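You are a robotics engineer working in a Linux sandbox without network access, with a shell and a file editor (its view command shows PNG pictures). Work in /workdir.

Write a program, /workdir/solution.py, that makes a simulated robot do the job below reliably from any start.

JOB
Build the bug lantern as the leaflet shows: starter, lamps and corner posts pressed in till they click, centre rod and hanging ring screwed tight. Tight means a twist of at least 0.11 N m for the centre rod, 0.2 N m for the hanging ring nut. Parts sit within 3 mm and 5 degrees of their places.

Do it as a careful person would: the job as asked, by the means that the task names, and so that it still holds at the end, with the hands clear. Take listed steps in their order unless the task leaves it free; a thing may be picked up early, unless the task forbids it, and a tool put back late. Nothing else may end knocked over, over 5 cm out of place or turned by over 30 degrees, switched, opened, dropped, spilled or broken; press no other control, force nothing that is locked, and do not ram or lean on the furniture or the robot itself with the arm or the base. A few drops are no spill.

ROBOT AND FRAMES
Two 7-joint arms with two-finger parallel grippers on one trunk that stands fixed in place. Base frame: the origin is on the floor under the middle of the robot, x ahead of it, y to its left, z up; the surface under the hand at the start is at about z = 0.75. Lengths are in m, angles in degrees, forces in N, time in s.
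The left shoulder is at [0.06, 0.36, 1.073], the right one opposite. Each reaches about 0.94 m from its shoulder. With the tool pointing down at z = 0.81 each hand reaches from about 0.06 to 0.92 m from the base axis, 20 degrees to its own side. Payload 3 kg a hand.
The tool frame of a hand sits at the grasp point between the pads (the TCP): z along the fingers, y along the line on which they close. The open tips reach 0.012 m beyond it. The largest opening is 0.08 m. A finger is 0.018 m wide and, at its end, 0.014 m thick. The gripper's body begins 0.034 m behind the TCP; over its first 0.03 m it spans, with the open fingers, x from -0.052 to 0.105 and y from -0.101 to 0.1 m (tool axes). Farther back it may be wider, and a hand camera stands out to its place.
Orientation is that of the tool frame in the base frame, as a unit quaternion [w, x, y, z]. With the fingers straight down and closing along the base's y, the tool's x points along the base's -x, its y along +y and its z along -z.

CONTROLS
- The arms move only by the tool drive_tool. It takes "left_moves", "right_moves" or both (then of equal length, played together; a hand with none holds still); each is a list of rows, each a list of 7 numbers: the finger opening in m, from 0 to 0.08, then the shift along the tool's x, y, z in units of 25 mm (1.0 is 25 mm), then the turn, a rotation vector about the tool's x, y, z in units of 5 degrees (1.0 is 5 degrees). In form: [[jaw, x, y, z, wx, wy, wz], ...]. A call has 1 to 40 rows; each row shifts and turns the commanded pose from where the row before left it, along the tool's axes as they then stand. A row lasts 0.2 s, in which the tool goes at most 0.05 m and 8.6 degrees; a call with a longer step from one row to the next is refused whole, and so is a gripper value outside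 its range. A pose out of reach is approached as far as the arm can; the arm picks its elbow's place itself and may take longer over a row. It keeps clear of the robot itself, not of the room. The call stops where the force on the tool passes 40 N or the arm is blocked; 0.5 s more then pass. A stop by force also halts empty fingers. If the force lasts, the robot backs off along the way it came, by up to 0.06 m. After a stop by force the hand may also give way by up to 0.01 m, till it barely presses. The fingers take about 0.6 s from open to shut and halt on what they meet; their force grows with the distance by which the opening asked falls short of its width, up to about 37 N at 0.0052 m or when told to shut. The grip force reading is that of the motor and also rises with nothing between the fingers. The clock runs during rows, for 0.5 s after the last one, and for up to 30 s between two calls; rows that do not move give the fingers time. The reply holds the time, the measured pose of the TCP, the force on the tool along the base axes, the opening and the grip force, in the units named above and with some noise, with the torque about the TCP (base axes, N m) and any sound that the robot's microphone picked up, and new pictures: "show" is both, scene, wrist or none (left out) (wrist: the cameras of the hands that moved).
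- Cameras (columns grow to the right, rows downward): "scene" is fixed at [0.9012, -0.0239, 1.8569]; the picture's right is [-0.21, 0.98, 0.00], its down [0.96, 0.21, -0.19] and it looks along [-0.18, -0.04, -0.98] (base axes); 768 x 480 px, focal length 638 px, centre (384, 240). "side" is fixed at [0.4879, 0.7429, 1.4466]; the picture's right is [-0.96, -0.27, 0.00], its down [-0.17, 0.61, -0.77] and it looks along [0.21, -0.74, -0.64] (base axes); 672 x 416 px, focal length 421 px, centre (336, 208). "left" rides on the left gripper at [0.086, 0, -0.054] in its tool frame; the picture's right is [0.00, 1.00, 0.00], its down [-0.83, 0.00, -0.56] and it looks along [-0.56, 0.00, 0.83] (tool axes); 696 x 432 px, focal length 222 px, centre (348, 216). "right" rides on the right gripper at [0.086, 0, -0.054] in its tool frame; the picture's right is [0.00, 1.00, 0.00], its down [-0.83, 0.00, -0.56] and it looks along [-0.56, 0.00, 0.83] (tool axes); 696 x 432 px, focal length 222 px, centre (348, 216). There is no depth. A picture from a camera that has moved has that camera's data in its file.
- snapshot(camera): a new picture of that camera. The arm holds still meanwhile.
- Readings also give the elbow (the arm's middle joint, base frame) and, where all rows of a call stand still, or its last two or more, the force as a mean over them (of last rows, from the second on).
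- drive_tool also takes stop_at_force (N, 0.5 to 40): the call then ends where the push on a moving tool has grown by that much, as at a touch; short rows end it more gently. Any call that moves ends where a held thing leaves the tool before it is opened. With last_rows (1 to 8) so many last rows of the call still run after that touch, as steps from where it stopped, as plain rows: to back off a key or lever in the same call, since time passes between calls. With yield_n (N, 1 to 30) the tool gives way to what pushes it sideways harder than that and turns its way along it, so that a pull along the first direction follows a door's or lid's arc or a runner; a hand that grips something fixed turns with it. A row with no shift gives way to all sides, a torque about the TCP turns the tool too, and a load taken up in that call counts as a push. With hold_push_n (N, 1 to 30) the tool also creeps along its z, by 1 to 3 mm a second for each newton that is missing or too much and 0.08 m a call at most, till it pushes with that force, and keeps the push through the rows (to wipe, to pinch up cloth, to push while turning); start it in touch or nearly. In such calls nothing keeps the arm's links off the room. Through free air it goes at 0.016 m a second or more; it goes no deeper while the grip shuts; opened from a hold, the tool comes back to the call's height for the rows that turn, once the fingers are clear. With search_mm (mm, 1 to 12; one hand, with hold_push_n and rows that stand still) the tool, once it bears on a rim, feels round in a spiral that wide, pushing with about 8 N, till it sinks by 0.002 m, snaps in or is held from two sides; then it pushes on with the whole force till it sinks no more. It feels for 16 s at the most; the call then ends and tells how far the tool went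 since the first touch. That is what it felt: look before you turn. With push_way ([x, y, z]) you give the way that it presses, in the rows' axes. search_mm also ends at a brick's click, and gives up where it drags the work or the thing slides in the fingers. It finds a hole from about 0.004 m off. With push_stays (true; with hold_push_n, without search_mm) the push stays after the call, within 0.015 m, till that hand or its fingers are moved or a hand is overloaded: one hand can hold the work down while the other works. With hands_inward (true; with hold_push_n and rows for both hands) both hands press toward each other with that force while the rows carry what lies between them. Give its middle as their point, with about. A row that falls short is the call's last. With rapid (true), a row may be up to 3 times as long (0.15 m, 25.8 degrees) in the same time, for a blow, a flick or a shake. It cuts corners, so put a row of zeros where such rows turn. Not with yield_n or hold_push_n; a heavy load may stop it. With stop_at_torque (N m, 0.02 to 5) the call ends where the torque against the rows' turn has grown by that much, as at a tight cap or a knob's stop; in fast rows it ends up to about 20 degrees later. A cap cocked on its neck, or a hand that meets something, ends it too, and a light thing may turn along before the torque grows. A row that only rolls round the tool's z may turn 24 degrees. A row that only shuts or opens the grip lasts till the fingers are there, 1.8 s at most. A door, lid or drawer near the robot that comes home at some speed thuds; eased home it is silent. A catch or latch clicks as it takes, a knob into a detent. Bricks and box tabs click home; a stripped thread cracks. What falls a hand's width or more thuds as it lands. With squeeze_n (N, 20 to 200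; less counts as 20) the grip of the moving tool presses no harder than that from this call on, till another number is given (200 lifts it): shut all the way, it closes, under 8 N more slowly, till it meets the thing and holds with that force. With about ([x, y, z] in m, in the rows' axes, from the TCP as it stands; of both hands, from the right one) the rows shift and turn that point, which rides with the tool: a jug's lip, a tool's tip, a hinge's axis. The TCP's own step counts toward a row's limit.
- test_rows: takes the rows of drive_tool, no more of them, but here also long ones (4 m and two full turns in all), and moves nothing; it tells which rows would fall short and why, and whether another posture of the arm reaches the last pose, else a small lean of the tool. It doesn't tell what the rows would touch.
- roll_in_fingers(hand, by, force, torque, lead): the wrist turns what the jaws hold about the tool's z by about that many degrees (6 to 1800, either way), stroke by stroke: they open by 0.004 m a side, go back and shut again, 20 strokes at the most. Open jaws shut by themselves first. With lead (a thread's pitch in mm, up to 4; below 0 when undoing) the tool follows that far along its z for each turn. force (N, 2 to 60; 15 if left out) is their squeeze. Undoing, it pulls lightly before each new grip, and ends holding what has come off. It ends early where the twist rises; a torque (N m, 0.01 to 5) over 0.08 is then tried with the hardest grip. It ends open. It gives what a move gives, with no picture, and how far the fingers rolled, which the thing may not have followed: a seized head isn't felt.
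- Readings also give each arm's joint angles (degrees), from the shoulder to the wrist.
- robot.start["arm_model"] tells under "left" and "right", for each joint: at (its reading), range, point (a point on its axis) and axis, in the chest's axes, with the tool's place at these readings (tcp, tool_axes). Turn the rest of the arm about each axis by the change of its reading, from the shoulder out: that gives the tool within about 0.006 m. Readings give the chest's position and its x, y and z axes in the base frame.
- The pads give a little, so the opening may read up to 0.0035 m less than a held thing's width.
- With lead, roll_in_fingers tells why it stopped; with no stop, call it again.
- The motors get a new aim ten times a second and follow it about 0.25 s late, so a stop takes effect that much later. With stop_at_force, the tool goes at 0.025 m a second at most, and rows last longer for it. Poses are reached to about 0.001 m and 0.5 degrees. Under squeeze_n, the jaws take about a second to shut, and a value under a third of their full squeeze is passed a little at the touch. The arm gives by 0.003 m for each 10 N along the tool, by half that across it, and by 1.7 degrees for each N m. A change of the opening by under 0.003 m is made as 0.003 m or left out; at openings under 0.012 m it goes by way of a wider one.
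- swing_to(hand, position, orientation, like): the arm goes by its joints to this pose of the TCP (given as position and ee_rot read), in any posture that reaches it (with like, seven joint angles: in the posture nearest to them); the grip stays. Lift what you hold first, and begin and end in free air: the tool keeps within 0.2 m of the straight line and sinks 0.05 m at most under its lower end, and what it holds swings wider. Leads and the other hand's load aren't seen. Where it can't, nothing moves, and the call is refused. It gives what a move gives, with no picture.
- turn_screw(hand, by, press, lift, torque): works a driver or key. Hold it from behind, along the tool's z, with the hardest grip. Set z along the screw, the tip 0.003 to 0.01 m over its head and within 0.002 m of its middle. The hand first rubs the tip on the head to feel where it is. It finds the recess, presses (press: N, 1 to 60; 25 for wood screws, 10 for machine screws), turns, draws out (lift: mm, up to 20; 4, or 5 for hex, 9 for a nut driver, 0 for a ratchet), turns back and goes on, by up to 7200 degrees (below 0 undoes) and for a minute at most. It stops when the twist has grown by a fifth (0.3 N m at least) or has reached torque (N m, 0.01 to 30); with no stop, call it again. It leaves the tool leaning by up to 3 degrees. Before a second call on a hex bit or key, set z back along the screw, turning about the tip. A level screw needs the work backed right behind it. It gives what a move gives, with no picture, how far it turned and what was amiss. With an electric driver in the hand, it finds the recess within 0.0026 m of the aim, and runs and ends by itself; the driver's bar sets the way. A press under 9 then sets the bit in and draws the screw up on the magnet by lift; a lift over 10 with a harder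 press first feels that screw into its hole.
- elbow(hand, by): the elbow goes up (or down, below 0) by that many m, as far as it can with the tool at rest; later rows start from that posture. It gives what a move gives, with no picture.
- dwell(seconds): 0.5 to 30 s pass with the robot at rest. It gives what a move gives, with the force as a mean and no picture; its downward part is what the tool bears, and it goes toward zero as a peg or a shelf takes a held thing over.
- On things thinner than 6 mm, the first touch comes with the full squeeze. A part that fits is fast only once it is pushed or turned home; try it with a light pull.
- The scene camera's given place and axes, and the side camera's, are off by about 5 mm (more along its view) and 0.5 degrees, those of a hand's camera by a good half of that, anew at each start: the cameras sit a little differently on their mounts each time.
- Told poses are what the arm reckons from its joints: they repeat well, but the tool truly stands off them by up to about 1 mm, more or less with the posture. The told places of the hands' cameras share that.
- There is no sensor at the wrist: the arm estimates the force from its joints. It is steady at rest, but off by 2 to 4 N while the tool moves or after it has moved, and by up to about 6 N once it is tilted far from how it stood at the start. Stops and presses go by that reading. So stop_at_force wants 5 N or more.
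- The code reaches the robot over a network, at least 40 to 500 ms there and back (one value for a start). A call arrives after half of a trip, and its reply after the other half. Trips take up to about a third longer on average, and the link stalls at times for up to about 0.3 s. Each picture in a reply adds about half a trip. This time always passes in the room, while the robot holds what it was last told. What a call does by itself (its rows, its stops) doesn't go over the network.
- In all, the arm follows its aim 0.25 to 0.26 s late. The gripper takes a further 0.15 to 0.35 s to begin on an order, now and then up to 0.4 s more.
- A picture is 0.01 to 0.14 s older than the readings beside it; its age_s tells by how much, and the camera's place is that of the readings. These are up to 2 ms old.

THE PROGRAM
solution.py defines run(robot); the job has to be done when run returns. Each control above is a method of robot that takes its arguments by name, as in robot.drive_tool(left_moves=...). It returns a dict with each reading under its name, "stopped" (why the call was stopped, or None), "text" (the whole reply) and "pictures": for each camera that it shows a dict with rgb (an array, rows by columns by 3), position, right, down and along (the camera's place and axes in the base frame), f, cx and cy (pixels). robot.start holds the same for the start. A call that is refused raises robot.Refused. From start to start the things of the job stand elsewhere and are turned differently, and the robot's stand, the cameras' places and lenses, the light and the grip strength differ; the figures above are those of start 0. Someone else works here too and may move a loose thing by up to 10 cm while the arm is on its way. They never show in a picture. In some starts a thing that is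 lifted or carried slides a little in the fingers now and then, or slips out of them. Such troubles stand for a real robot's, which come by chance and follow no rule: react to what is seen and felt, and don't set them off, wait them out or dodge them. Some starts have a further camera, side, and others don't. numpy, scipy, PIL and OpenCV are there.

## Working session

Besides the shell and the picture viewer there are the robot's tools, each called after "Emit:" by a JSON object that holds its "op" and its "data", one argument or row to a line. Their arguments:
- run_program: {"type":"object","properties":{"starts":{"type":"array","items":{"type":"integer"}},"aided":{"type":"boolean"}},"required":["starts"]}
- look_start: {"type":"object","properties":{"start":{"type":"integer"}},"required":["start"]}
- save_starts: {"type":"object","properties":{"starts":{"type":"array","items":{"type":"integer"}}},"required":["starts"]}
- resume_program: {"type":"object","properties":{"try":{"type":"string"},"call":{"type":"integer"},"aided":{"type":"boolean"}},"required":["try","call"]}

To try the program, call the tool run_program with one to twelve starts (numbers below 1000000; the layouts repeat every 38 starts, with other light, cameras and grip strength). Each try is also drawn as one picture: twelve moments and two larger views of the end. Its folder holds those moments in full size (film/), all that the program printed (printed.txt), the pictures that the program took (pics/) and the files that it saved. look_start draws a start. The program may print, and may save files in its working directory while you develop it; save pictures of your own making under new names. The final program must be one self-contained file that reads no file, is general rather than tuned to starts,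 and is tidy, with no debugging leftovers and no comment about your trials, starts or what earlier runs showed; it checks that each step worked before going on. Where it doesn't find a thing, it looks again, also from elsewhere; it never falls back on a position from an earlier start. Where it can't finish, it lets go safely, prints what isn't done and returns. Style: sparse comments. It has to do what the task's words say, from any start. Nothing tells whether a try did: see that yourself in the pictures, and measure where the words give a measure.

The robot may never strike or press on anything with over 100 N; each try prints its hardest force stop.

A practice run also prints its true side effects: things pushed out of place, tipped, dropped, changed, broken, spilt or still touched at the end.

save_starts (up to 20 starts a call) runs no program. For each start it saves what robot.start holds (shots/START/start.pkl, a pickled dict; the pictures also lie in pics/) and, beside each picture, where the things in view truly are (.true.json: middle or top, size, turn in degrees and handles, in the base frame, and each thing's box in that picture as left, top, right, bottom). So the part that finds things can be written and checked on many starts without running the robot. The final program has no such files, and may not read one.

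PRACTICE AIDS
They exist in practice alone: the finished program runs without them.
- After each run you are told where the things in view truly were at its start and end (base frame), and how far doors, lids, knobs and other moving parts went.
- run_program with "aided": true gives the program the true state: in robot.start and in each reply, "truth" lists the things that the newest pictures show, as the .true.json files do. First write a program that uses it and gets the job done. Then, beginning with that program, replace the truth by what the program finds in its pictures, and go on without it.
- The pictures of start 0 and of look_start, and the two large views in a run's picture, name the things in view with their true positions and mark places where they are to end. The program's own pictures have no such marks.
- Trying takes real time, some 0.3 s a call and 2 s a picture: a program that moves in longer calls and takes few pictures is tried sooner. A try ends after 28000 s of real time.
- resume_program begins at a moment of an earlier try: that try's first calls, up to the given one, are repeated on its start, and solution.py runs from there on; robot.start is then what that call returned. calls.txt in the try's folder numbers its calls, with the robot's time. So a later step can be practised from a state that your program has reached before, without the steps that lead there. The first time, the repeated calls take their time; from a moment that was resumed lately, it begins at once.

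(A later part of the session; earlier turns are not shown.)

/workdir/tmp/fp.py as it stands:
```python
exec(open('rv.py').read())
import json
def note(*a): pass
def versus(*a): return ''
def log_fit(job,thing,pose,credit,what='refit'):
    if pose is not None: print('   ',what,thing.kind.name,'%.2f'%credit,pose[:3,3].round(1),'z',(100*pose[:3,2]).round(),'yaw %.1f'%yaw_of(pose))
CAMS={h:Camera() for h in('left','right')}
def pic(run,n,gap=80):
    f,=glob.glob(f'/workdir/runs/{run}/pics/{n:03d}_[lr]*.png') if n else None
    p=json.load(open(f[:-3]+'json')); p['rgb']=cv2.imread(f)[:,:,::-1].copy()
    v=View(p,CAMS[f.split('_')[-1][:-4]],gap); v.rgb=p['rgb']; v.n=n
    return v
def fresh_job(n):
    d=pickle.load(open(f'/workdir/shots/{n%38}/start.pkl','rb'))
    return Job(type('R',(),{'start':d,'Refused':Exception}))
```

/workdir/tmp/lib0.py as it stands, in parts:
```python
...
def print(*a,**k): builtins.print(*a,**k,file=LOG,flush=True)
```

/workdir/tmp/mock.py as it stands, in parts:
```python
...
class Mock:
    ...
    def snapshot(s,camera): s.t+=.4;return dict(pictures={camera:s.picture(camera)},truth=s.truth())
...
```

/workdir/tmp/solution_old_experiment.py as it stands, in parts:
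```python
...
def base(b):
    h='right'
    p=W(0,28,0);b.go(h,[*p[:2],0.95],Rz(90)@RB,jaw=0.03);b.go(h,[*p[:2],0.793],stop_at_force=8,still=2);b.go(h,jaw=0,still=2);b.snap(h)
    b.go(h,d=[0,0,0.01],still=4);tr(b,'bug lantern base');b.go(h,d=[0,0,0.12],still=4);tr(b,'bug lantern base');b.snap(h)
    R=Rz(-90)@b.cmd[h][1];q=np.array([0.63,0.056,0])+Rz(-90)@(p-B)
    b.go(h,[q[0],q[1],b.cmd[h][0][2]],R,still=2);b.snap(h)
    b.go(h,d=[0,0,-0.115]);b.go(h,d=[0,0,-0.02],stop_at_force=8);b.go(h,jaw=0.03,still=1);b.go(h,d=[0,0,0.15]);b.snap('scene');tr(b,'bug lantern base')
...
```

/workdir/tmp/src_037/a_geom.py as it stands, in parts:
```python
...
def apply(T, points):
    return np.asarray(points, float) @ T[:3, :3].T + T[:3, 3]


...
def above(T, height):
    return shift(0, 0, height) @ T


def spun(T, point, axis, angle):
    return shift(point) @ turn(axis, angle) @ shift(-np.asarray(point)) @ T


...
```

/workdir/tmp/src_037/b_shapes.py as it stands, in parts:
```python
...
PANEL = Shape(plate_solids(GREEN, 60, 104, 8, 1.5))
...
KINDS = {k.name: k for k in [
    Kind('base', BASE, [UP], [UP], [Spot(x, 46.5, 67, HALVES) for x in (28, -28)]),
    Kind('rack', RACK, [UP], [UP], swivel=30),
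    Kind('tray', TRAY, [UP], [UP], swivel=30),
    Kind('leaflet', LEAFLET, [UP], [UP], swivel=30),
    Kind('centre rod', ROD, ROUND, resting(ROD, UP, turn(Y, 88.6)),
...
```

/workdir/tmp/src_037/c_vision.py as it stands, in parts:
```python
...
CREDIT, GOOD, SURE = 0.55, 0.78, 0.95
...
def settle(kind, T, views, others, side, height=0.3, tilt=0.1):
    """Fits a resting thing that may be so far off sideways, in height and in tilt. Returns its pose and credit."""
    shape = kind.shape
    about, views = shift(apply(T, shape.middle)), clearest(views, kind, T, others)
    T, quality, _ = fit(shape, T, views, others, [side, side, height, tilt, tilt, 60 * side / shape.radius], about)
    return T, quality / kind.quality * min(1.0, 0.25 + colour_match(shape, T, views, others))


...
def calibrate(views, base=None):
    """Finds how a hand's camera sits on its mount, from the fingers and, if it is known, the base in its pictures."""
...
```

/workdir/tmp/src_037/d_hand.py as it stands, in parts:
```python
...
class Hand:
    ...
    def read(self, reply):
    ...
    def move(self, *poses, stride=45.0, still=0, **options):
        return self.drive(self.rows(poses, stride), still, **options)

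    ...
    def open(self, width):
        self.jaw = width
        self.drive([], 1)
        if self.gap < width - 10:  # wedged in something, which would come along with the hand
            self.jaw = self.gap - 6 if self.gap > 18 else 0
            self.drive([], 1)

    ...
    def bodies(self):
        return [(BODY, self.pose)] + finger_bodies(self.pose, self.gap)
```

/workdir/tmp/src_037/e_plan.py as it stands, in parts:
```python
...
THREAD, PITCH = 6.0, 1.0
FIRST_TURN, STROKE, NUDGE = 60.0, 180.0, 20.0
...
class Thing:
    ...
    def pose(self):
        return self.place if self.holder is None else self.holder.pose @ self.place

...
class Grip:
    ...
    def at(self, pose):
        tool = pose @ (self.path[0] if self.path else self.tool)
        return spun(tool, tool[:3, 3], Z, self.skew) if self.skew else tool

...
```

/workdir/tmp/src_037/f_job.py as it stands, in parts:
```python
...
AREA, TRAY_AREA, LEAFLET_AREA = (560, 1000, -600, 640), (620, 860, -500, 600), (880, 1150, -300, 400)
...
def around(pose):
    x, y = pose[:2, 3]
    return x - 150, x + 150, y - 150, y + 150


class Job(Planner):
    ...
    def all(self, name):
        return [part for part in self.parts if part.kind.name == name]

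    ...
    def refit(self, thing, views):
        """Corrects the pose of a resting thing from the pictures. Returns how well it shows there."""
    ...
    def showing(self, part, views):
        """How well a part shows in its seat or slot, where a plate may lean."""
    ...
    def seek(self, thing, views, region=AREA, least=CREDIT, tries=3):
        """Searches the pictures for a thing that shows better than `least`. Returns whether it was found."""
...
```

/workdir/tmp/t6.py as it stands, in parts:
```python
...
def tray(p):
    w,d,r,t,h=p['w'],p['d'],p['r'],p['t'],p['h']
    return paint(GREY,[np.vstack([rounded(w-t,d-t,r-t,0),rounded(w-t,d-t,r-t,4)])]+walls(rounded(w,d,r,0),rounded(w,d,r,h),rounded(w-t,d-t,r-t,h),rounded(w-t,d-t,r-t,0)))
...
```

View /workdir/tmp/chk.png

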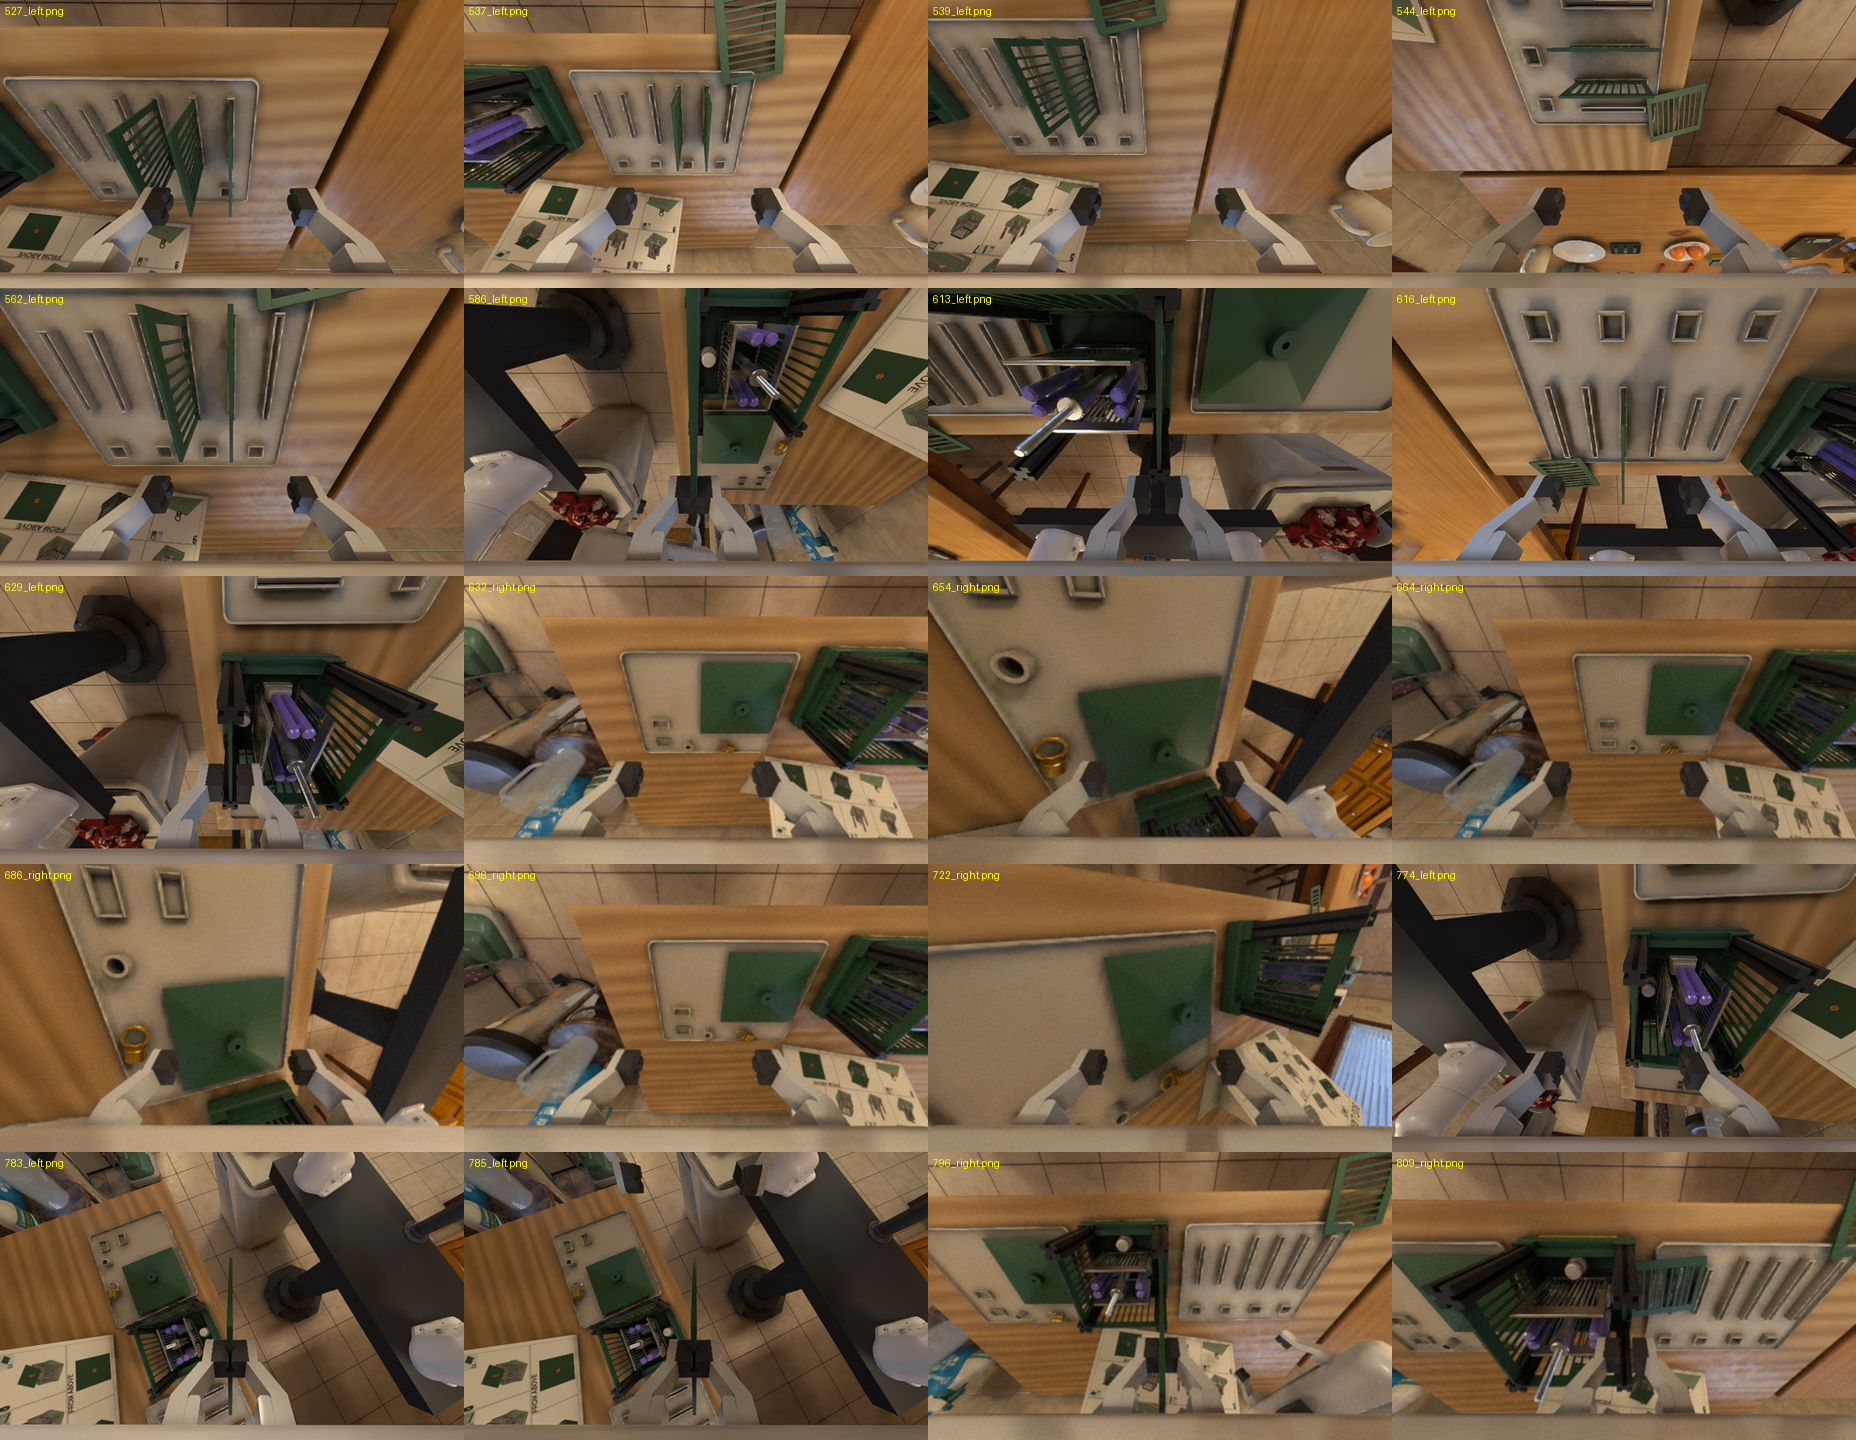

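```bash
cd /workdir; sed -n 1,46p src/f_job.py; grep -n -E "^(AREA|TRAY_AREA|CREDIT|GOOD|SURE)|AREA =|CREDIT," src/*.py | head; grep -n -A62 "^def search" src/c_vision.py; cat tmp/t146.py; cat tmp/rv.py | head -20
```

```text
# ---------------------------------------------------------------- the job

STEPS = {'centre rod': 1, 'starter': 1, 'lamp': 2, 'wire grid': 2, 'corner post': 4, 'guard panel': 4, 'roof': 1,
         'hanging ring': 1}
AREA, TRAY_AREA, LEAFLET_AREA = (560, 1000, -600, 640), (620, 860, -500, 600), (880, 1150, -300, 400)
LOOKOUTS = ((650, 280), (800, 330), (730, 90))

# How far a part may have slid in the fingers, along and round the tool's axes: hardly, a little, a lot.
SLIDES = ([1.2, 0.4, 1.2, 0.6, 1.2, 0.6], [4, 0.7, 6, 1, 7, 1], [6, 2, 8, 6, 14, 8])


def around(pose):
    x, y = pose[:2, 3]
    return x - 150, x + 150, y - 150, y + 150


class Job(Planner):
    def __init__(self, robot):
        names = ['base', 'rack', 'tray', 'leaflet'] + [name for name, count in STEPS.items() for _ in range(count)]
        super().__init__([Hand(robot, 'left'), Hand(robot, 'right')], [Thing(KINDS[name]) for name in names])
        self.robot, self.wholes, self.shaken = robot, {}, False
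        for (holder, name), slots in SLOTS.items():
            for part, slot in zip(self.all(name), slots):
                part.holder, part.place = getattr(self, holder), slot

    def all(self, name):
        return [part for part in self.parts if part.kind.name == name]

    # ------------------------------------------------------------ seeing

    def whole(self, thing):
        """The thing's kind, with whatever stands in it as part of its shape."""
        contents = [(part.kind.shape, part.place) for part in self.parts if part.holder is thing]
        key = [place.tobytes() for _, place in contents]
        if contents and self.wholes.get(thing, (None,))[0] != key:
            self.wholes[thing] = key, replace(thing.kind, shape=joined([(thing.kind.shape, UP)] + contents))
        return self.wholes[thing][1] if contents else thing.kind.fallen if thing.fallen else thing.kind

    def look(self, hand):
        view = hand.look()
        view.blockers += self.other(hand).bodies()
        log_view(self, hand, view)  # dev
        return view

src/c_vision.py:6:CREDIT, GOOD, SURE = 0.55, 0.78, 0.95
src/f_job.py:7:AREA, TRAY_AREA, LEAFLET_AREA = (560, 1000, -600, 640), (620, 860, -500, 600), (880, 1150, -300, 400)
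src/f_job.py:64:                    self.seek(tray, views, around(tray.pose), max(CREDIT, credit + 0.08), 1)
src/f_job.py:95:    def seek(self, thing, views, region=AREA, least=CREDIT, tries=3):
403:def search(kind, views, region, others, taken=(), hints=()):
404-    """The likeliest pose of a thing of this kind in the region, away from the poses already taken."""
405-    shape, solid, tried, best = kind.shape, skin_of(others), [], (None, 0.0)
406-    spacing = 8 + np.ptp(shape.skin[:, :2], axis=0).min() / 2
407-    sigmas = [(3 + shape.radius / 35, 1.5, 60 / shape.radius), (1.8, 1, 60 / shape.radius)]
408-
409-    def better(T):
410-        for sigma in [(5, 6, 6), (3, 3, 3), (1.5, 1.5, 1.5)] if kind.propped else sigmas:
411-            T, credit = settle(kind, T, views, others, *sigma)
412-        if kind.propped and credit > best[1]:
413-            worst = min(settle(kind, T, [view], others, 0.5)[1] for view in clearest(views, kind, T, others))
414-            credit = 0.6 * credit + 0.4 * worst
415-        credit *= 1 - min(0.5, oddness(kind, T, solid))
416-        return (T, credit) if credit > best[1] and not any(alike(kind, T, S, spacing, 180) for S in taken) else best
417-
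418-    for T in [*hints, *(plate_seeds if kind.plate else seeds)(kind, views, region, others)]:
419-        nearby = [S for S in tried if alike(kind, T, S, shape.radius, 180)]
420-        if (len(nearby) > 5 + 10 * kind.propped or any(alike(kind, T, S, spacing, 180) for S in taken)
421-                or any(alike(kind, T, S, 8 + shape.radius / 20, 20 - 10 * kind.propped) for S in nearby)):
422-            continue
423-        tried.append(T)
424-        best = better(T)
425-        enough = 4 if best[1] > SURE + 0.15 else 8 if best[1] > GOOD + 0.15 * kind.propped else 20 + 10 * kind.propped
426-        if len(tried) - len(hints) >= enough:
427-            break
428-    for k in range(12 * kind.propped):
429-        if best[0] is not None and (k < 3 or best[1] < SURE + 0.1):
430-            jolt = twist(RNG.normal(size=6) * [4, 4, 6, 7, 7, 7])
431-            jolt = jolt @ (turn(Y, k % 2 * 90) if kind.plate else turn(Z, k % 2 * RNG.uniform(0, 180)))
432-            best = better(best[0] @ shift(shape.middle) @ jolt @ shift(-shape.middle))
433-    return best
434-
435-
436-def calibrate(views, base=None):
437-    """Finds how a hand's camera sits on its mount, from the fingers and, if it is known, the base in its pictures."""
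438-    source, terms = views[0].source, []
439-
440-    def term(view, T, information, about, doubt):
441-        spread = np.linalg.inv(information + 1e-3 * np.eye(6)) + np.diag(np.square(doubt))
442-        return view.tool, inv(view.camera) @ about, inv(T) @ about, np.linalg.cholesky(np.linalg.inv(spread)).T
443-
444-    def misses(d):
445-        mount, moved = MOUNT @ twist(d[:6]), twist(np.r_[d[6:9], 0, 0, d[9]])
446-        rows = [W @ untwist(inv(tool @ mount @ seen) @ (base @ moved if on_base else tool) @ local)
447-                for on_base, (tool, seen, local, W) in terms]
448-        return np.concatenate(rows + [d[:6] / [3, 3, 5, 0.3, 0.3, 0.3], d[6:] / [9, 9, 0.7, 9]])
449-
450-    for view in views:
451-        pair = finger_pair(view.gap)
452-        guesses = [fit(pair, shift(depth * view.camera[:3, 2]) @ view.tool, [view], [], [3, 3, 3, 0.1, 0.1, 0.1],
453-                       view.tool, blocked=False) for depth in (0, 8, -8)]
454-        T = max(guesses, key=lambda guess: guess[1])[0]
455-        T, quality, information = fit(pair, T, [view], [], [1, 1, 1, 0.2, 0.2, 0.2], view.tool, blocked=False)
456-        if quality > 0.6:
457-            terms.append((False, term(view, T, information, T, [0.9, 0.3, 1.0, 0.08, 0.5, 0.08])))
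458-        if base is not None:
459-            guesses = [fit(BASE, base, [view], [], sigma, base @ shift(0, 0, 35))
460-                       for sigma in ([2, 2, 1, 0.25, 0.25, 0.7], [5, 5, 5, 0.25, 0.25, 0.7])]
461-            T, quality, information = max(guesses, key=lambda guess: guess[1] + 0.08 * (guess is guesses[0]))
462-            if quality > 0.35:
463-                terms.append((True, term(view, T, information, T @ shift(0, 0, 35), [0.5, 0.5, 0.5, 0.1, 0.1, 0.1])))
464-    source.mount = MOUNT @ twist(least_squares(misses, np.zeros(10), loss='soft_l1').x[:6])
exec(open('fp.py').read())
run='030_start1040'
J=fresh_job(1040)
for h in J.hands: h.camera=CAMS[h.name]
sv=[pic(run,n) for n in (2,5,7,11,13,16)]
for v in (sv[0],sv[3]): calibrate([v])
J.base.put(at(655,98,750,178))
tl=[pic(run,n) for n in (38,41,44,49)]; tr_=[pic(run,n) for n in (53,56,60,63)]
J.refit(J.base,tl)
if contrast(BASE,J.base.pose,J.base.pose@turn(Z,180),tl,[])<0: J.base.put(J.base.pose@turn(Z,180)); print('turned')
calibrate(tl,J.base.pose); calibrate(tr_,J.base.pose); J.refit(J.base,tl)
J.rack.put(at(710,380,750)); J.tray.put(at(710,-180,750)); J.all('roof')[0].put(at(685,-112,754))
J.refit(J.rack,sv[:3]); J.refit(J.tray,sv[3:])
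for name in ('centre rod','starter','lamp'):
    for p,seat in zip(J.all(name),KINDS[name].seats): p.holder,p.place,p.done=J.base,seat,True
J.all('centre rod')[0].place=above(KINDS['centre rod'].seats[0],-THREAD)
g0,g1=J.all('wire grid')
if g0.pose[1,3]<g1.pose[1,3]: g0,g1=g1,g0
seat=max(KINDS['wire grid'].seats,key=lambda s:(J.base.pose@s)[1,3])
g0.holder,g0.place=J.base,seat
J.refit(J.base,[pic(run,349),pic(run,351)]); J.refit(J.base,[pic(run,349),pic(run,351)])
if __name__=='__main__':
  for ns in ((339,9),(340,80),(349,80),(351,80),(353,80)):
    v=pic(run,*ns)
    print(ns,'showing %.2f'%J.showing(g0,[v]),'wide %.2f'%settle(g0.kind,g0.pose,[v],J.bodies(g0),3,1.2,3)[1],
      'leaned',['%.2f'%settle(g0.kind,g0.pose@turn(X,a),[v],J.bodies(g0),1.2,1.2,0.8)[1] for a in (-3,3)])
  g0.fallen=True
  V=[pic(run,n) for n in (351,353,355,358)]
  P=g0.pose
  print('near',J.seek(g0,V,around(g0.pose),GOOD))
  g0.holder,g0.place,g0.fallen=J.base,seat,True
  V=[pic(run,n) for n in (360,363,365,368,370,372)]
  print('round',J.seek(g0,V,AREA,GOOD))
  for rep in range(3):
    g0.holder,g0.place,g0.fallen=J.base,seat,True
    print('near',J.seek(g0,[pic(run,n) for n in (351,353,355,358)],around(P),GOOD))
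exec(open('/workdir/tmp/dev.py').read())
import os
TRUE_NAMES = {'base': 'bug lantern base', 'roof': 'lantern roof', 'starter': 'lamp starter', 'lamp': 'violet lamp'}
class Run:
    def __init__(s, name):
        s.f = open(f'/workdir/runs/{name}/views.pkl', 'rb'); s.rec = []; s.name = name
        while True:
            try: s.rec.append(pickle.load(s.f))
            except Exception: break
        s.cams = {h: Camera() for h in ('left', 'right')}
        for r in s.rec: s.cams[r['hand']].mount, s.cams[r['hand']].wood = r['mount'], r['wood']
    def __len__(s): return len(s.rec)
    def view(s, i):
        r = s.rec[i]; p = dict(r['pic']); p['rgb'] = cv2.imdecode(np.frombuffer(p['rgb'], np.uint8), 1)
        v = View(p, s.cams[r['hand']], r['gap']); v.rgb = p['rgb']; v.rec = r; v.i = i
        v.blockers += [(BODY, r['other'][0])] + finger_bodies(*r['other'])
        return v
    def state(s, i): return s.rec[i]['state']
    def bodies(s, i, skip=()): return [(KINDS[n].shape, T) for k, (n, T, h) in enumerate(s.state(i)) if T is not None and k not in skip]
    def held(s, i):
```

```bash
cd /workdir; grep -n -A48 "^def plate_seeds" src/c_vision.py; grep -n -A22 "^def oddness" src/c_vision.py; grep -n -A22 "^def settle" src/c_vision.py; grep -n -A10 "^def alike" src/*.py; ls runs/037_start1068/pics | grep png | head -24 | tr '\n' ' '; cat tmp/dev.py | head; grep -n "guard panel" src/b_shapes.py -A3 | head -20
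```

```text
295:def plate_seeds(kind, views, region, others):
296-    """The poses of a fallen plate, resting on whatever is there, whose rim and bars suit the pictures best."""
297-    (w, _, h), steps = kind.shape.high.max(0) - kind.shape.middle, np.linspace(-0.85, 0.85, 5)
298-    border = list(itertools.product((1, -1), steps))
299-    lines = np.array([row for side, t in border for row in ((w * side, 0, h * t, *Z), (w * t, 0, h * side, *X))]
300-                     + [((w - 13) * t, 0, (h - 20) * u, *Z) for t in np.linspace(-1, 1, 4) for u in (-1, 0, 1)])
301-    rails = np.array([p for side, t in border for p in (((w - 4) * side, 0, 0.7 * h * t), (w * t, 0, (h - 7) * side))])
302-    face = np.array(list(itertools.product(np.linspace(-w, w, 7), [0], np.linspace(-h, h, 9))))
303-    solid, ground = skin_of(others), np.full((400, 400), TABLE, np.float32)
304-    cells = np.clip(np.rint(solid[:, 1::-1] / 4 + [200, 0]), 0, 399).astype(int)
305-    np.maximum.at(ground, tuple(cells.T), np.minimum(solid[:, 2], TABLE + 45))
306-    tint, n = TINT_OF[kind.shape.colours[0]], len(lines)
307-    charts = [np.float32(np.dstack([v.grain(others), v.relief(others), v.tints[tint] / 100])) for v in views]
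308-
309-    def placed(guesses):
310-        R = Rotation.from_euler('ZXY', guesses[:, 2:], degrees=True).as_matrix()
311-        p = face @ R.transpose(0, 2, 1)
312-        heights = sample(ground, (p[..., :2] + guesses[:, None, :2]) / 4 + [0, 200], cv2.INTER_NEAREST) - p[..., 2]
313-        return np.c_[guesses[:, :2], heights.max(1) + 1.5], R
314-
315-    def score(guesses):
316-        middles, R = placed(guesses)
317-        points = np.vstack([lines[:, :3], rails]) @ R.transpose(0, 2, 1) + middles[:, None]
318-        ways = lines[:, 3:] @ R.transpose(0, 2, 1)
319-        total, count = 0, points.shape[1]
320-        for view, chart in zip(views, charts):
321-            pixels = view.project(points)
322-            normals = (view.project(points[:, :n] + ways) - pixels[:, :n]) @ [1j, -1]
323-            found = sample(chart, pixels)
324-            grain = found[:, :n, :2] @ [1, 1j]
325-            along = (grain * (normals.conj() / abs(normals)) ** 2).real
326-            merit = np.hstack([np.minimum(1, 3 * along * abs(along) / (abs(grain) + 1e-3)), found[:, n:, 3] - 0.8])
327-            facing = np.minimum(1, 3 * abs((unit(middles - view.camera[:3, 3]) * R[..., 1]).sum(1)))
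328-            weight = view.shows(pixels) * (found[..., 2] < points[..., 2] - TABLE + 8) * facing[:, None]
329-            total, count = total + (merit * weight).sum(1), count + weight.sum(1)
330-        return total / count
331-
332-    pool = []
333-    for _ in range(min(24, int(np.ptp(region[:2]) * np.ptp(region[2:]) / 9000))):
334-        guesses = RNG.uniform([region[0], region[2], -180, 0, 0], [region[1], region[3], 180, 100, 0], (8000, 5))
335-        guesses[:, 4] = RNG.choice([0, 0, 90], 8000) + RNG.normal(size=8000) * guesses[:, 3] / 4
336-        guesses = guesses[np.argsort(-score(guesses))[:50]]
337-        for spread in np.geomspace(9, 2, 7):
338-            tries = guesses[:, None] + spread * RNG.normal(size=(50, 24, 5)) * np.linspace(0, 1, 24)[:, None] ** 0.7
339-            scores = score(tries.reshape(-1, 5)).reshape(50, 24)
340-            guesses = tries[np.arange(50), scores.argmax(1)]
341-        pool += zip(scores.max(1), *placed(guesses))
342-    return [frame(middle, *R.T) @ shift(-kind.shape.middle) for _, middle, R in sorted(pool, key=lambda p: -p[0])]
343-
390:def oddness(kind, T, solid):
391-    """How much speaks against a pose: sinking into the table or other things, or a steep plate without a prop."""
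392-    shape, local = kind.shape, apply(inv(T), solid)
393-    lowest = apply(T, shape.skin)[:, 2].min()
394-    sunk = max(0, TABLE - 3 - lowest) / 20 * kind.propped
395-    if not kind.plate:
396-        return sunk + shape.holds(local, 2.5) / 60
397-    local, half = local - shape.middle, shape.high.max(0) - shape.middle
398-    over = (abs(local - 8 * np.sign(T[2, 1]) * Y) < half - [6, -4, 18]).all(1)
399-    props = (abs(local) < half + 4).all(1) & (solid[:, 2] > lowest + 13)
400-    return sunk + over.sum() / 60 + 0.25 * (abs(T[2, 1]) < 0.85 and not props.any())
401-
402-
403-def search(kind, views, region, others, taken=(), hints=()):
404-    """The likeliest pose of a thing of this kind in the region, away from the poses already taken."""
405-    shape, solid, tried, best = kind.shape, skin_of(others), [], (None, 0.0)
406-    spacing = 8 + np.ptp(shape.skin[:, :2], axis=0).min() / 2
407-    sigmas = [(3 + shape.radius / 35, 1.5, 60 / shape.radius), (1.8, 1, 60 / shape.radius)]
408-
409-    def better(T):
410-        for sigma in [(5, 6, 6), (3, 3, 3), (1.5, 1.5, 1.5)] if kind.propped else sigmas:
411-            T, credit = settle(kind, T, views, others, *sigma)
412-        if kind.propped and credit > best[1]:
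369:def settle(kind, T, views, others, side, height=0.3, tilt=0.1):
370-    """Fits a resting thing that may be so far off sideways, in height and in tilt. Returns its pose and credit."""
371-    shape = kind.shape
372-    about, views = shift(apply(T, shape.middle)), clearest(views, kind, T, others)
373-    T, quality, _ = fit(shape, T, views, others, [side, side, height, tilt, tilt, 60 * side / shape.radius], about)
374-    return T, quality / kind.quality * min(1.0, 0.25 + colour_match(shape, T, views, others))
375-
376-
377-def track(kind, T, views, others, sides=(1.5, 4, 9)):
378-    """Fits a resting thing near its pose, casting wider until it shows clearly."""
379-    best, tilt = (T, 0.0), kind.rocks if T[2, 2] < 0.999 else 0.1
380-    for side in sides:
381-        found = settle(kind, T, views, others, side, 0.3 + tilt * kind.shape.radius / 200, tilt)
382-        if side > 2:
383-            found = settle(kind, found[0], views, others, 1.2, 0.3, tilt / 2)
384-        best = found if found[1] > best[1] + 0.04 else best
385-        if best[1] > SURE:
386-            break
387-    return best
388-
389-
390-def oddness(kind, T, solid):
391-    """How much speaks against a pose: sinking into the table or other things, or a steep plate without a prop."""
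src/c_vision.py:345:def alike(kind, A, B, distance, angle):
src/c_vision.py-346-    if np.linalg.norm(apply(A, kind.shape.middle) - apply(B, kind.shape.middle)) > distance:
src/c_vision.py-347-        return False
src/c_vision.py-348-    return max(np.trace((A @ S)[:3, :3].T @ B[:3, :3]) for S in kind.turns) > 1 + 2 * np.cos(np.radians(angle))
src/c_vision.py-349-
src/c_vision.py-350-
src/c_vision.py-351-def clearest(views, kind, T, others, count=3):
src/c_vision.py-352-    """The views that show most of the thing. Seen edge-on, a fallen plate would pass for any line."""
src/c_vision.py-353-    shape = kind.shape
src/c_vision.py-354-    points = apply(T, shape.skin[RNG.integers(len(shape.skin), size=60)] * 0.9 + 0.1 * shape.middle)
src/c_vision.py-355-
000_left.png 000_right.png 000_scene.png 000_side.png 002_left.png 005_left.png 007_left.png 011_right.png 014_right.png 016_right.png 021_right.png 034_right.png 039_left.png 042_left.png 045_left.png 049_left.png 053_right.png 056_right.png 060_right.png 063_right.png 067_right.png 076_right.png 077_left.png 084_right.png import sys,pickle,glob,time,os
for _f in sorted(glob.glob(os.environ.get('SRC','/workdir/src')+'/[a-f]_*.py')): exec(compile(open(_f).read(),_f,'exec'))
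np.set_printoptions(precision=2,suppress=True,linewidth=200)
class Eye:
    def __init__(s,t=(0,0,0),r=(0,0,0)): s.mount=MOUNT@twist(np.r_[t,r]);s.wood=None
def load(f,eyes=None):
    V=[]
    eyes=eyes or {'left':Eye(),'right':Eye()}
    for p in pickle.load(open(f'/workdir/runs/{f}/views.pkl','rb')):
        v=View(p,eyes.get(p['h']) or Eye(),1000*p['gap'] if 'gap' in p else None);v.rgb=p['rgb'];v.raw=p;V.append(v)
92:         ('rack', 'guard panel'): [shift(-42, y, 4) for y in (-22, 28, 78, 128)],
93-         ('tray', 'centre rod'): [ROD_SLOT]}
94-
95-
--
97:    sizes = {'wire grid': (48, 4.6), 'corner post': (13.2, 13.2), 'guard panel': (63, 4.6)}
98-    return tray_solids() + [s for name, size in sizes.items() for T in SLOTS['rack', name]
99-                            for s in paint(GREY, socket(*size, 2.6, 0, 16), T)]
100-
--
216:    Kind('guard panel', PANEL, either_end_up(HALVES, 104), resting(PANEL, UP, ON_EDGE),
217-         [Spot(x, 100, 3, HALVES, abs(x) / 40) for x in (0, 18, -18, 28, -28, 37, -37)] + [Spot(0, 110, 3, HALVES, 30)],
218-         [T @ shift(0, 66, 44) for T in QUARTERS], 106, lean=55),
219-    Kind('roof', ROOF, QUARTERS, [UP], [Spot(0, 36, 27.6, ROUND)], [shift(0, 0, 144)], 46, quality=0.75,
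```

```bash
cd /workdir/tmp; cat > t150.py <<'E'
exec(open('fp.py').read())
import sys
run='037_start1068'
J=fresh_job(1068)
for h in J.hands: h.camera=CAMS[h.name]
sv=[pic(run,n) for n in (2,5,7,11,14,16)]
for v in (sv[0],sv[3]): calibrate([v])
J.base.put(at(704,-1,750,-91))
tl=[pic(run,n) for n in (39,42,45,49)]; tr_=[pic(run,n) for n in (53,56,60,63)]
J.refit(J.base,tl)
calibrate(tl,J.base.pose); calibrate(tr_,J.base.pose); J.refit(J.base,tl)
J.rack.put(at(760,280,750)); J.tray.put(at(760,-280,750)); J.all('roof')[0].put(at(735,-212,754))
J.refit(J.rack,sv[:3]); J.refit(J.tray,sv[3:])
J.base.put(at(704,-1,750,-91))
for name in ('centre rod','starter','lamp','wire grid','corner post'):
    for p,seat in zip(J.all(name),KINDS[name].seats): p.holder,p.place,p.done=J.base,seat,True
J.all('centre rod')[0].place=above(KINDS['centre rod'].seats[0],-THREAD)
P=J.all('guard panel'); S=KINDS['guard panel'].seats
seat=lambda d:max(S,key=lambda s:(J.base.pose@s)[:2,3]@d)
def put(p,d): p.holder,p.place,p.done,p.fallen=J.base,seat(d),True,False
put(P[0],[1,0])
mode=sys.argv[1]
lost=P[3]
if mode=='lost':
    lost.put(above(lost.pose,50)); lost.fallen=True; start=lost.pose
    V=[pic(run,n) for n in (537,539,542,544)]
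    J.refit(J.rack,V)
    for rep in range(2):
        lost.put(start); t=time.time()
        print('near',J.seek(lost,V,around(start),GOOD-0.1),apply(lost.pose,PANEL.middle),time.time()-t)
    T=lost.pose
    for n in (537,539,542,544,546,548,550): print(n,'%.2f'%settle(lost.kind.fallen,T,[pic(run,n)],J.bodies(lost),1.5,1.5,1.5)[1])
if mode=='round':
    lost.put(above(lost.pose,50)); lost.fallen=True; start=lost.pose
    V=[pic(run,n) for n in (546,548,550,554,556,558)]
    for rep in range(2):
        lost.put(start); t=time.time()
        print('round',J.seek(lost,V,AREA,CREDIT),apply(lost.pose,PANEL.middle),time.time()-t)
if mode=='late':
    put(P[1],[0,-1]); put(P[2],[-1,0])
    lost.put(at(700,-200,800)); lost.fallen=True; start=lost.pose
    V=[pic(run,n) for n in (743,745,747,750,752,754)]
    print('round',J.seek(lost,V,AREA,CREDIT),apply(lost.pose,PANEL.middle))
    V=[pic(run,n) for n in (759,761,763,765,768,770)]
    print('round',J.seek(lost,V,AREA,CREDIT),apply(lost.pose,PANEL.middle))
if mode=='seat':
    put(P[1],[0,-1]); put(P[2],[-1,0]); put(P[3],[0,1])
    V=[pic(run,809,9),pic(run,810)]
    J.refit(J.base,V)
    for v in V+[pic(run,812),pic(run,819),pic(run,820)]: print(v.n,['%.2f'%J.showing(p,[v]) for p in P])
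E
for m in lost round late seat; do OMP_NUM_THREADS=1 timeout 200 python3 t150.py $m > t150_$m.txt 2>&1 & done; wait; tail -n 22 t150_*.txt; nproc
```

```text
==> t150_late.txt <==

==> t150_lost.txt <==
    refit base 0.93 [707.3   0.1 749.5] z [ -0.   0. 100.] yaw -89.8
    refit base 0.95 [707.2   0.2 749.5] z [  0.   0. 100.] yaw -89.8
    refit rack 1.11 [761.1 279.7 749.5] z [ -0.   0. 100.] yaw -0.1
    refit tray 0.75 [ 758.1 -280.7  750.5] z [ -0.   0. 100.] yaw 0.1
    refit rack 0.95 [759.5 280.9 749.3] z [ -0.   0. 100.] yaw -0.2
    seek guard panel 0.40 [603.8 375.9 767.6] z [-17.  99.  -1.] yaw -170.0
    seek guard panel 0.38 [603.8 375.7 767.9] z [-17.  99.  -2.] yaw -169.9
    seek guard panel 0.38 [603.8 375.4 768. ] z [-17.  99.  -2.] yaw -169.8
near False [719.29 407.77 855.5 ] 66.08374357223511
    seek guard panel 0.33 [603.7 376.1 765.9] z [-17.  99.  -0.] yaw -170.5
    seek guard panel 0.33 [609.9 378.  756. ] z [-16.  99.  -0.] yaw -170.8
    seek guard panel 0.37 [603.8 375.8 767.8] z [-17.  99.  -1.] yaw -169.9
near False [719.29 407.77 855.5 ] 64.92953205108643
537 0.03
539 0.04
542 0.10
544 0.02
546 0.03
548 0.01
550 0.03

==> t150_round.txt <==

==> t150_seat.txt <==
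    refit base 0.93 [707.3   0.1 749.5] z [ -0.   0. 100.] yaw -89.8
    refit base 0.95 [707.2   0.2 749.5] z [  0.   0. 100.] yaw -89.8
    refit rack 1.11 [761.1 279.7 749.5] z [ -0.   0. 100.] yaw -0.1
    refit tray 0.75 [ 758.1 -280.7  750.5] z [ -0.   0. 100.] yaw 0.1
    refit base 0.51 [703.3  -0.5 749.6] z [  0.   0. 100.] yaw -90.3
809 ['0.64', '0.97', '0.32', '0.59']
810 ['1.01', '0.79', '0.12', '0.16']
812 ['0.86', '0.86', '0.00', '0.00']
819 ['0.23', '0.30', '0.36', '0.25']
820 ['0.79', '0.72', '0.13', '0.18']
2
```

```bash
cd /workdir; cmp solution.py runs/037_start1060/solution.py && echo "solution.py is the file that ran"; cat > tmp/t151.py <<'E'
import numpy as np
D={1060:((655,52,-91),[(588,52),(655,117),(653,-15),(720,50)],[(682,51),(629,52)],[(590,119),(720,-15),(588,-13),(722,117)],[(655,18),(656,86)],(607,52),(655,50),59),
1061:((656,52,179),[(657,117),(722,50),(590,52),(655,-15)],[(657,80),(656,23)],[(720,-16),(591,119),(588,-13),(723,116)],[(622,52),(690,51)],(657,100),(656,51),59),
1062:((656,-11,-97),[(591,-3),(663,54),(648,-76),(721,-19)],[(629,-8),(687,-14)],[(729,47),(713,-84),(598,63),(582,-68)],[(660,23),(652,-45)],(608,-5),(655,-10),54),
1063:((657,48,89),[(592,50),(659,114),(657,-17),(723,48)],[(686,48),(628,48)],[(722,-19),(592,115),(590,-17),(724,113)],[(657,82),(656,14)],(705,47),(656,47),59),
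1064:((655,-2,-92),[(589,0),(657,63),(654,-67),(721,-4)],[(684,-3),(626,-1)],[(723,62),(719,-70),(591,66),(587,-66)],[(654,-36),(656,32)],(607,0),(655,-3),59),
1065:((653,94,-94),[(649,28),(658,160),(587,97),(719,89)],[(682,92),(624,95)],[(715,24),(592,164),(583,32),(723,156)],[(651,60),(656,128)],(605,97),(654,92),56),
1066:((656,22,-93),[(590,26),(660,89),(652,-44),(723,19)],[(685,21),(627,23)],[(718,-48),(594,92),(726,84),(586,-40)],[(658,56),(654,-12)],(608,25),(657,22),57),
1067:((655,52,-93),[(722,48),(590,55),(659,117),(652,-15)],[(684,50),(626,53)],[(725,114),(718,-18),(593,121),(586,-11)],[(653,18),(657,85)],(607,54),(656,51),57),
1069:((647,148,-95),[(582,153),(653,213),(643,82),(713,143)],[(679,146),(621,150)],[(587,219),(576,87),(708,77)],[(650,181),(645,114)],(599,151),(649,148),56),
1070:((657,102,-92),[(591,104),(660,167),(654,36),(722,99)],[(686,101),(628,103)],[(726,165),(594,171),(588,39),(720,34)],[(658,136),(656,68)],None,(657,101),58),
1071:((656,47,-91),[(590,49),(656,114),(655,-19),(722,47)],[(685,47),(626,47)],[(721,-20),(591,114),(589,-18),(723,112)],[(655,13),(656,81)],(608,48),(656,47),59)}
for s,((x,y,a),pan,gr,po,la,st,ro,rod) in D.items():
    def off(ps,seats): return max(min(abs((complex(*p)-complex(x,y))*np.exp(-1j*np.radians(a))-q) for q in seats) for p in ps)
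    print(s,'panel %.1f grid %.1f post %.1f lamp %.1f'%(off(pan,[66,-66,66j,-66j]),off(gr,[29j,-29j]),off(po,[(66+66j)*1j**k for k in range(4)]),off(la,[34,-34])),
          'starter %s'%('%.1f'%off([st],[-48j]) if st else '-'),'roof %.1f'%off([ro],[0]),'rod angle',(rod-a)%90)
E
python3 tmp/t151.py; sed -n 519,580p src/f_job.py | grep -v '# dev$'; sed -n 60,200p runs/031_start1053/calls.txt | tr '\n' ';' | sed 's/ s drive_tool/d/g'
```

```text
solution.py is the file that ran
1060 panel 1.5 grid 3.0 post 0.2 lamp 0.6 starter 0.8 roof 2.0 rod angle 60
1061 panel 1.2 grid 1.1 post 1.2 lamp 0.6 starter 0.2 roof 1.0 rod angle 60
1062 panel 1.2 grid 2.3 post 0.8 lamp 0.3 starter 0.4 roof 1.4 rod angle 61
1063 panel 1.5 grid 0.5 post 0.2 lamp 0.6 starter 0.2 roof 1.4 rod angle 60
1064 panel 1.6 grid 0.0 post 0.4 lamp 0.2 starter 0.3 roof 1.0 rod angle 61
1065 panel 1.6 grid 1.0 post 0.9 lamp 0.6 starter 0.4 roof 2.2 rod angle 60
1066 panel 1.2 grid 0.5 post 0.8 lamp 0.2 starter 0.5 roof 1.0 rod angle 60
1067 panel 1.2 grid 0.5 post 0.8 lamp 1.0 starter 0.5 roof 1.4 rod angle 60
1069 panel 1.8 grid 3.2 post 1.1 lamp 1.0 starter 1.2 roof 2.0 rod angle 61
1070 panel 1.2 grid 0.0 post 1.0 lamp 0.2 starter - roof 1.0 rod angle 60
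1071 panel 1.5 grid 1.1 post 0.2 lamp 0.6 starter 0.2 roof 0.0 rod angle 60
    def centre_on(self, hand, part):
        """Looks at the lantern from the opposite side as well, so that the camera's errors cancel out."""
        first = self.base.pose
        hand.roll(STROKE)
        self.confirm(part, [self.look(hand)])
        hand.roll(-STROKE)
        self.base.put(shift((first - self.base.pose)[:3, 3] / 2) @ self.base.pose)

    def run_down(self, hand, part, span):
        """Turns the held part stroke by stroke until it is nearly home. A short stroke is made only once."""
        while True:
            angle = min(span, FREE_RUN - part.turned)
            part.turned += angle
            hand.roll(angle)
            if part.turned >= FREE_RUN or span < STROKE:
                return
            part.put(part.pose, self.base)
            hand.open(16 if part.kind.shape is ROD else 44)
            hand.drive([np.r_[0, 0, PITCH * STROKE / 360, 0, 0, 0]])
            hand.roll(-STROKE)
            hand.open(0)
            part.put(part.pose, hand)

    @staticmethod
    def snug(hand, part, span):
        """Turns the held part on in small steps. The twist is what the torque drops by as the jaws open."""
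        for _ in range(int(span / NUDGE)):
            hand.open(0)
            part.turned += NUDGE
            hand.move(spun(hand.pose, hand.pose[:3, 3], Z, -NUDGE), still=2)
            held = hand.torque[2]
            hand.open(hand.grip.release)
            part.twists += (held - hand.torque[2],)
            if part.tight:
                part.done = True
                return

    def tighten(self, part):
        """Screws a started part on. The rod's tip is too thin for the last turn, so that is done at its hub."""
        running, (top, hub, *_) = part.turned < FREE_RUN, part.kind.spots
        if running:
            spot, leans, spans = top, [0], [STROKE, FIRST_TURN]
        elif part.kind.shape is ROD:
            spot, leans, spans = hub, [45, -45, 52, -52], [3 * NUDGE]
        else:
            spot, leans, spans = top, [0], [6 * NUDGE]
        hand, grip, span = self.wrench(part, spot, leans, spans)
        self.park(self.other(hand))
        self.approach(hand, part, grip)
        if span == STROKE:
            self.centre_on(hand, part)
        self.seize(hand, part, grip)
        try:
            (self.run_down if running else self.snug)(hand, part, span)
        finally:
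            self.let_go(hand, self.base)
            sunk = min(THREAD, PITCH * part.turned / 360)
            part.place = above(part.kind.seats[0], -sunk) @ turn(Z, yaw_of(part.place))
            hand.lift(45)

60 171.3d;61 172.4d;62 174.9d;63 175.1 s snapshot;64 175.3 s snapshot;65 176.8d;66 177.9d;67 178.9d;68 183.5d;69 183.7 s snapshot;70 183.9 s snapshot;71 185.5d;72 186.6d;73 187.6d;74 194.0d;75 194.1 s snapshot;76 194.4 s snapshot;77 195.9d;78 197.0d;79 198.0d;80 200.6d;81 201.7 s swing_to;82 202.8d;83 203.0 s snapshot;84 203.2 s snapshot;85 204.8d;86 206.0d;87 207.1d;88 224.4d;89 225.5d;90 226.8d;91 226.9 s snapshot;92 227.2 s snapshot;93 228.7d;94 228.8 s snapshot;95 229.1 s snapshot;96 230.6d;97 232.2d;98 235.4d;99 237.0d;100 238.4d;101 238.6 s snapshot;102 238.8 s snapshot;103 242.7d;104 250.2d;105 250.3 s snapshot;106 252.8d;107 252.9 s snapshot;108 255.3d;109 255.6 s test_rows;110 256.8d;111 257.7d;112 260.1d;113 261.2d;114 263.5d;115 264.7d;116 265.6d;117 267.9d;118 269.3d;119 271.6d;120 273.7d;121 274.5d;122 276.9d;123 278.2d;124 280.5d;125 281.8d;126 282.6d;127 284.9d;128 286.1d;129 288.4d;130 289.7d;131 290.5d;132 292.8d;133 294.1d;134 296.4d;135 297.9d;136 298.7d;137 301.0d;138 302.2d;139 304.5d;140 305.8d;141 306.6d;142 308.9d;143 310.2d;144 312.5d;145 314.1d;146 315.0d;147 317.3d;148 318.5d;149 320.8d;150 322.5d;151 323.4d;152 325.6d;153 326.9d;154 329.2d;155 330.6d;156 331.5d;157 333.8d;158 335.0d;159 337.3d;160 339.0d;161 339.8d;162 342.3d;163 343.4d;164 345.7d;165 347.1d;166 348.0d;167 350.3d;168 351.6d;169 353.2d;170 354.5d;171 355.8d;172 357.3d;173 363.2d;174 363.3 s snapshot;175 363.7 s test_rows;176 365.4d;177 366.3d;178 368.8d;179 370.0d;180 370.9d;181 372.6d;182 374.1d;183 375.4d;184 377.1d;185 378.3d;186 379.2d;187 380.5d;188 385.8d;189 385.9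 s snapshot;190 386.3 s test_rows;191 388.0d;192 388.9d;193 391.3d;194 392.6d;195 398.6d;196 404.3d;197 404.4 s snapshot;198 404.7 s snapshot;199 406.4d;200 408.2d;
```

```bash
cd /workdir; cat > tmp/probe.py <<'E'


def run(robot):
    def rod(r):
        return [(t['name'][-4:], t['yaw'], t['centre']) for t in r.get('truth') or [] if t['name'] in ('centre rod', 'bug lantern base')]
    for name in ('left', 'right'):
        hand = Hand(robot, name)
        if hand.gap < 25:
            held = hand.torque[2]
            hand.open(24.4)
            print('twist', held - hand.torque[2], rod(robot.snapshot(camera=name)))
            for _ in range(2):
                hand.open(0)
                hand.move(spun(hand.pose, hand.pose[:3, 3], Z, -NUDGE), still=2)
                held = hand.torque[2]
                hand.open(24.4)
                print('twist', held - hand.torque[2], rod(robot.snapshot(camera=name)))
E
tmp/build.sh tmp/probe.py; grep -n "NUDGE" src/*.py | head -2; sed -n 34,39p src/e_plan.py; python3 - <<'E'
import numpy as np
# the base's true centre is bounded by every part that is fixed in it; all positions are rounded to 1 mm
for s,c0,a0,fixed,grids in (
 (1060,(655,52),-91,[(590,119),(720,-15),(588,-13),(722,117),(655,18),(656,86),(607,52)],[(682,51),(629,52)]),
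 (1069,(647,148),-95,[(587,219),(576,87),(708,77),(650,181),(645,114),(599,151)],[(679,146),(621,150)])):
    seats=np.array([(66+66j)*1j**k for k in range(4)]+[34,-34,-48j]); R=np.exp(1j*np.radians(a0))
    p=np.array([complex(*q) for q in fixed+[c0]]); c=complex(*c0)
    q=np.array([seats[abs(seats*R+c-z).argmin()] for z in p[:-1]]+[0])
    r=np.sum((p-p.mean())*np.conj(q-q.mean())); r/=abs(r); c=p.mean()-r*q.mean()
    print(s,'base',np.round(c,2),'yaw %.2f'%np.degrees(np.angle(r)),'grids',[np.round((complex(*g)-c)/r,1) for g in grids])
E
grep -h "wire grid" runs/02[589]_*/log.txt | grep -o "tilt [0-9.]*/[0-9.]*" | cut -d/ -f2 | sort -n | uniq -c | head -14
```

```text
2503 solution.py
src/e_plan.py:6:FIRST_TURN, STROKE, NUDGE = 60.0, 180.0, 20.0
src/e_plan.py:7:FREE_RUN = 360 * THREAD / PITCH - NUDGE
    @property
    def tight(self):
        """Whether the last twists that it took show it to be tight; the fewer they are, the more they must show."""
        return any(np.mean(self.twists[-n:]) > self.kind.tight * (1 + 0.55 / np.sqrt(n))
                   for n in range(2, len(self.twists) + 1))

1060 base (655.12+51.91j) yaw -90.82 grids [np.complex128(0.5+26.9j), np.complex128(0.3-26.1j)]
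1069 base (647.26+147.69j) yaw -94.50 grids [np.complex128(-0.8+31.8j), np.complex128(-0.2-26.4j)]
```

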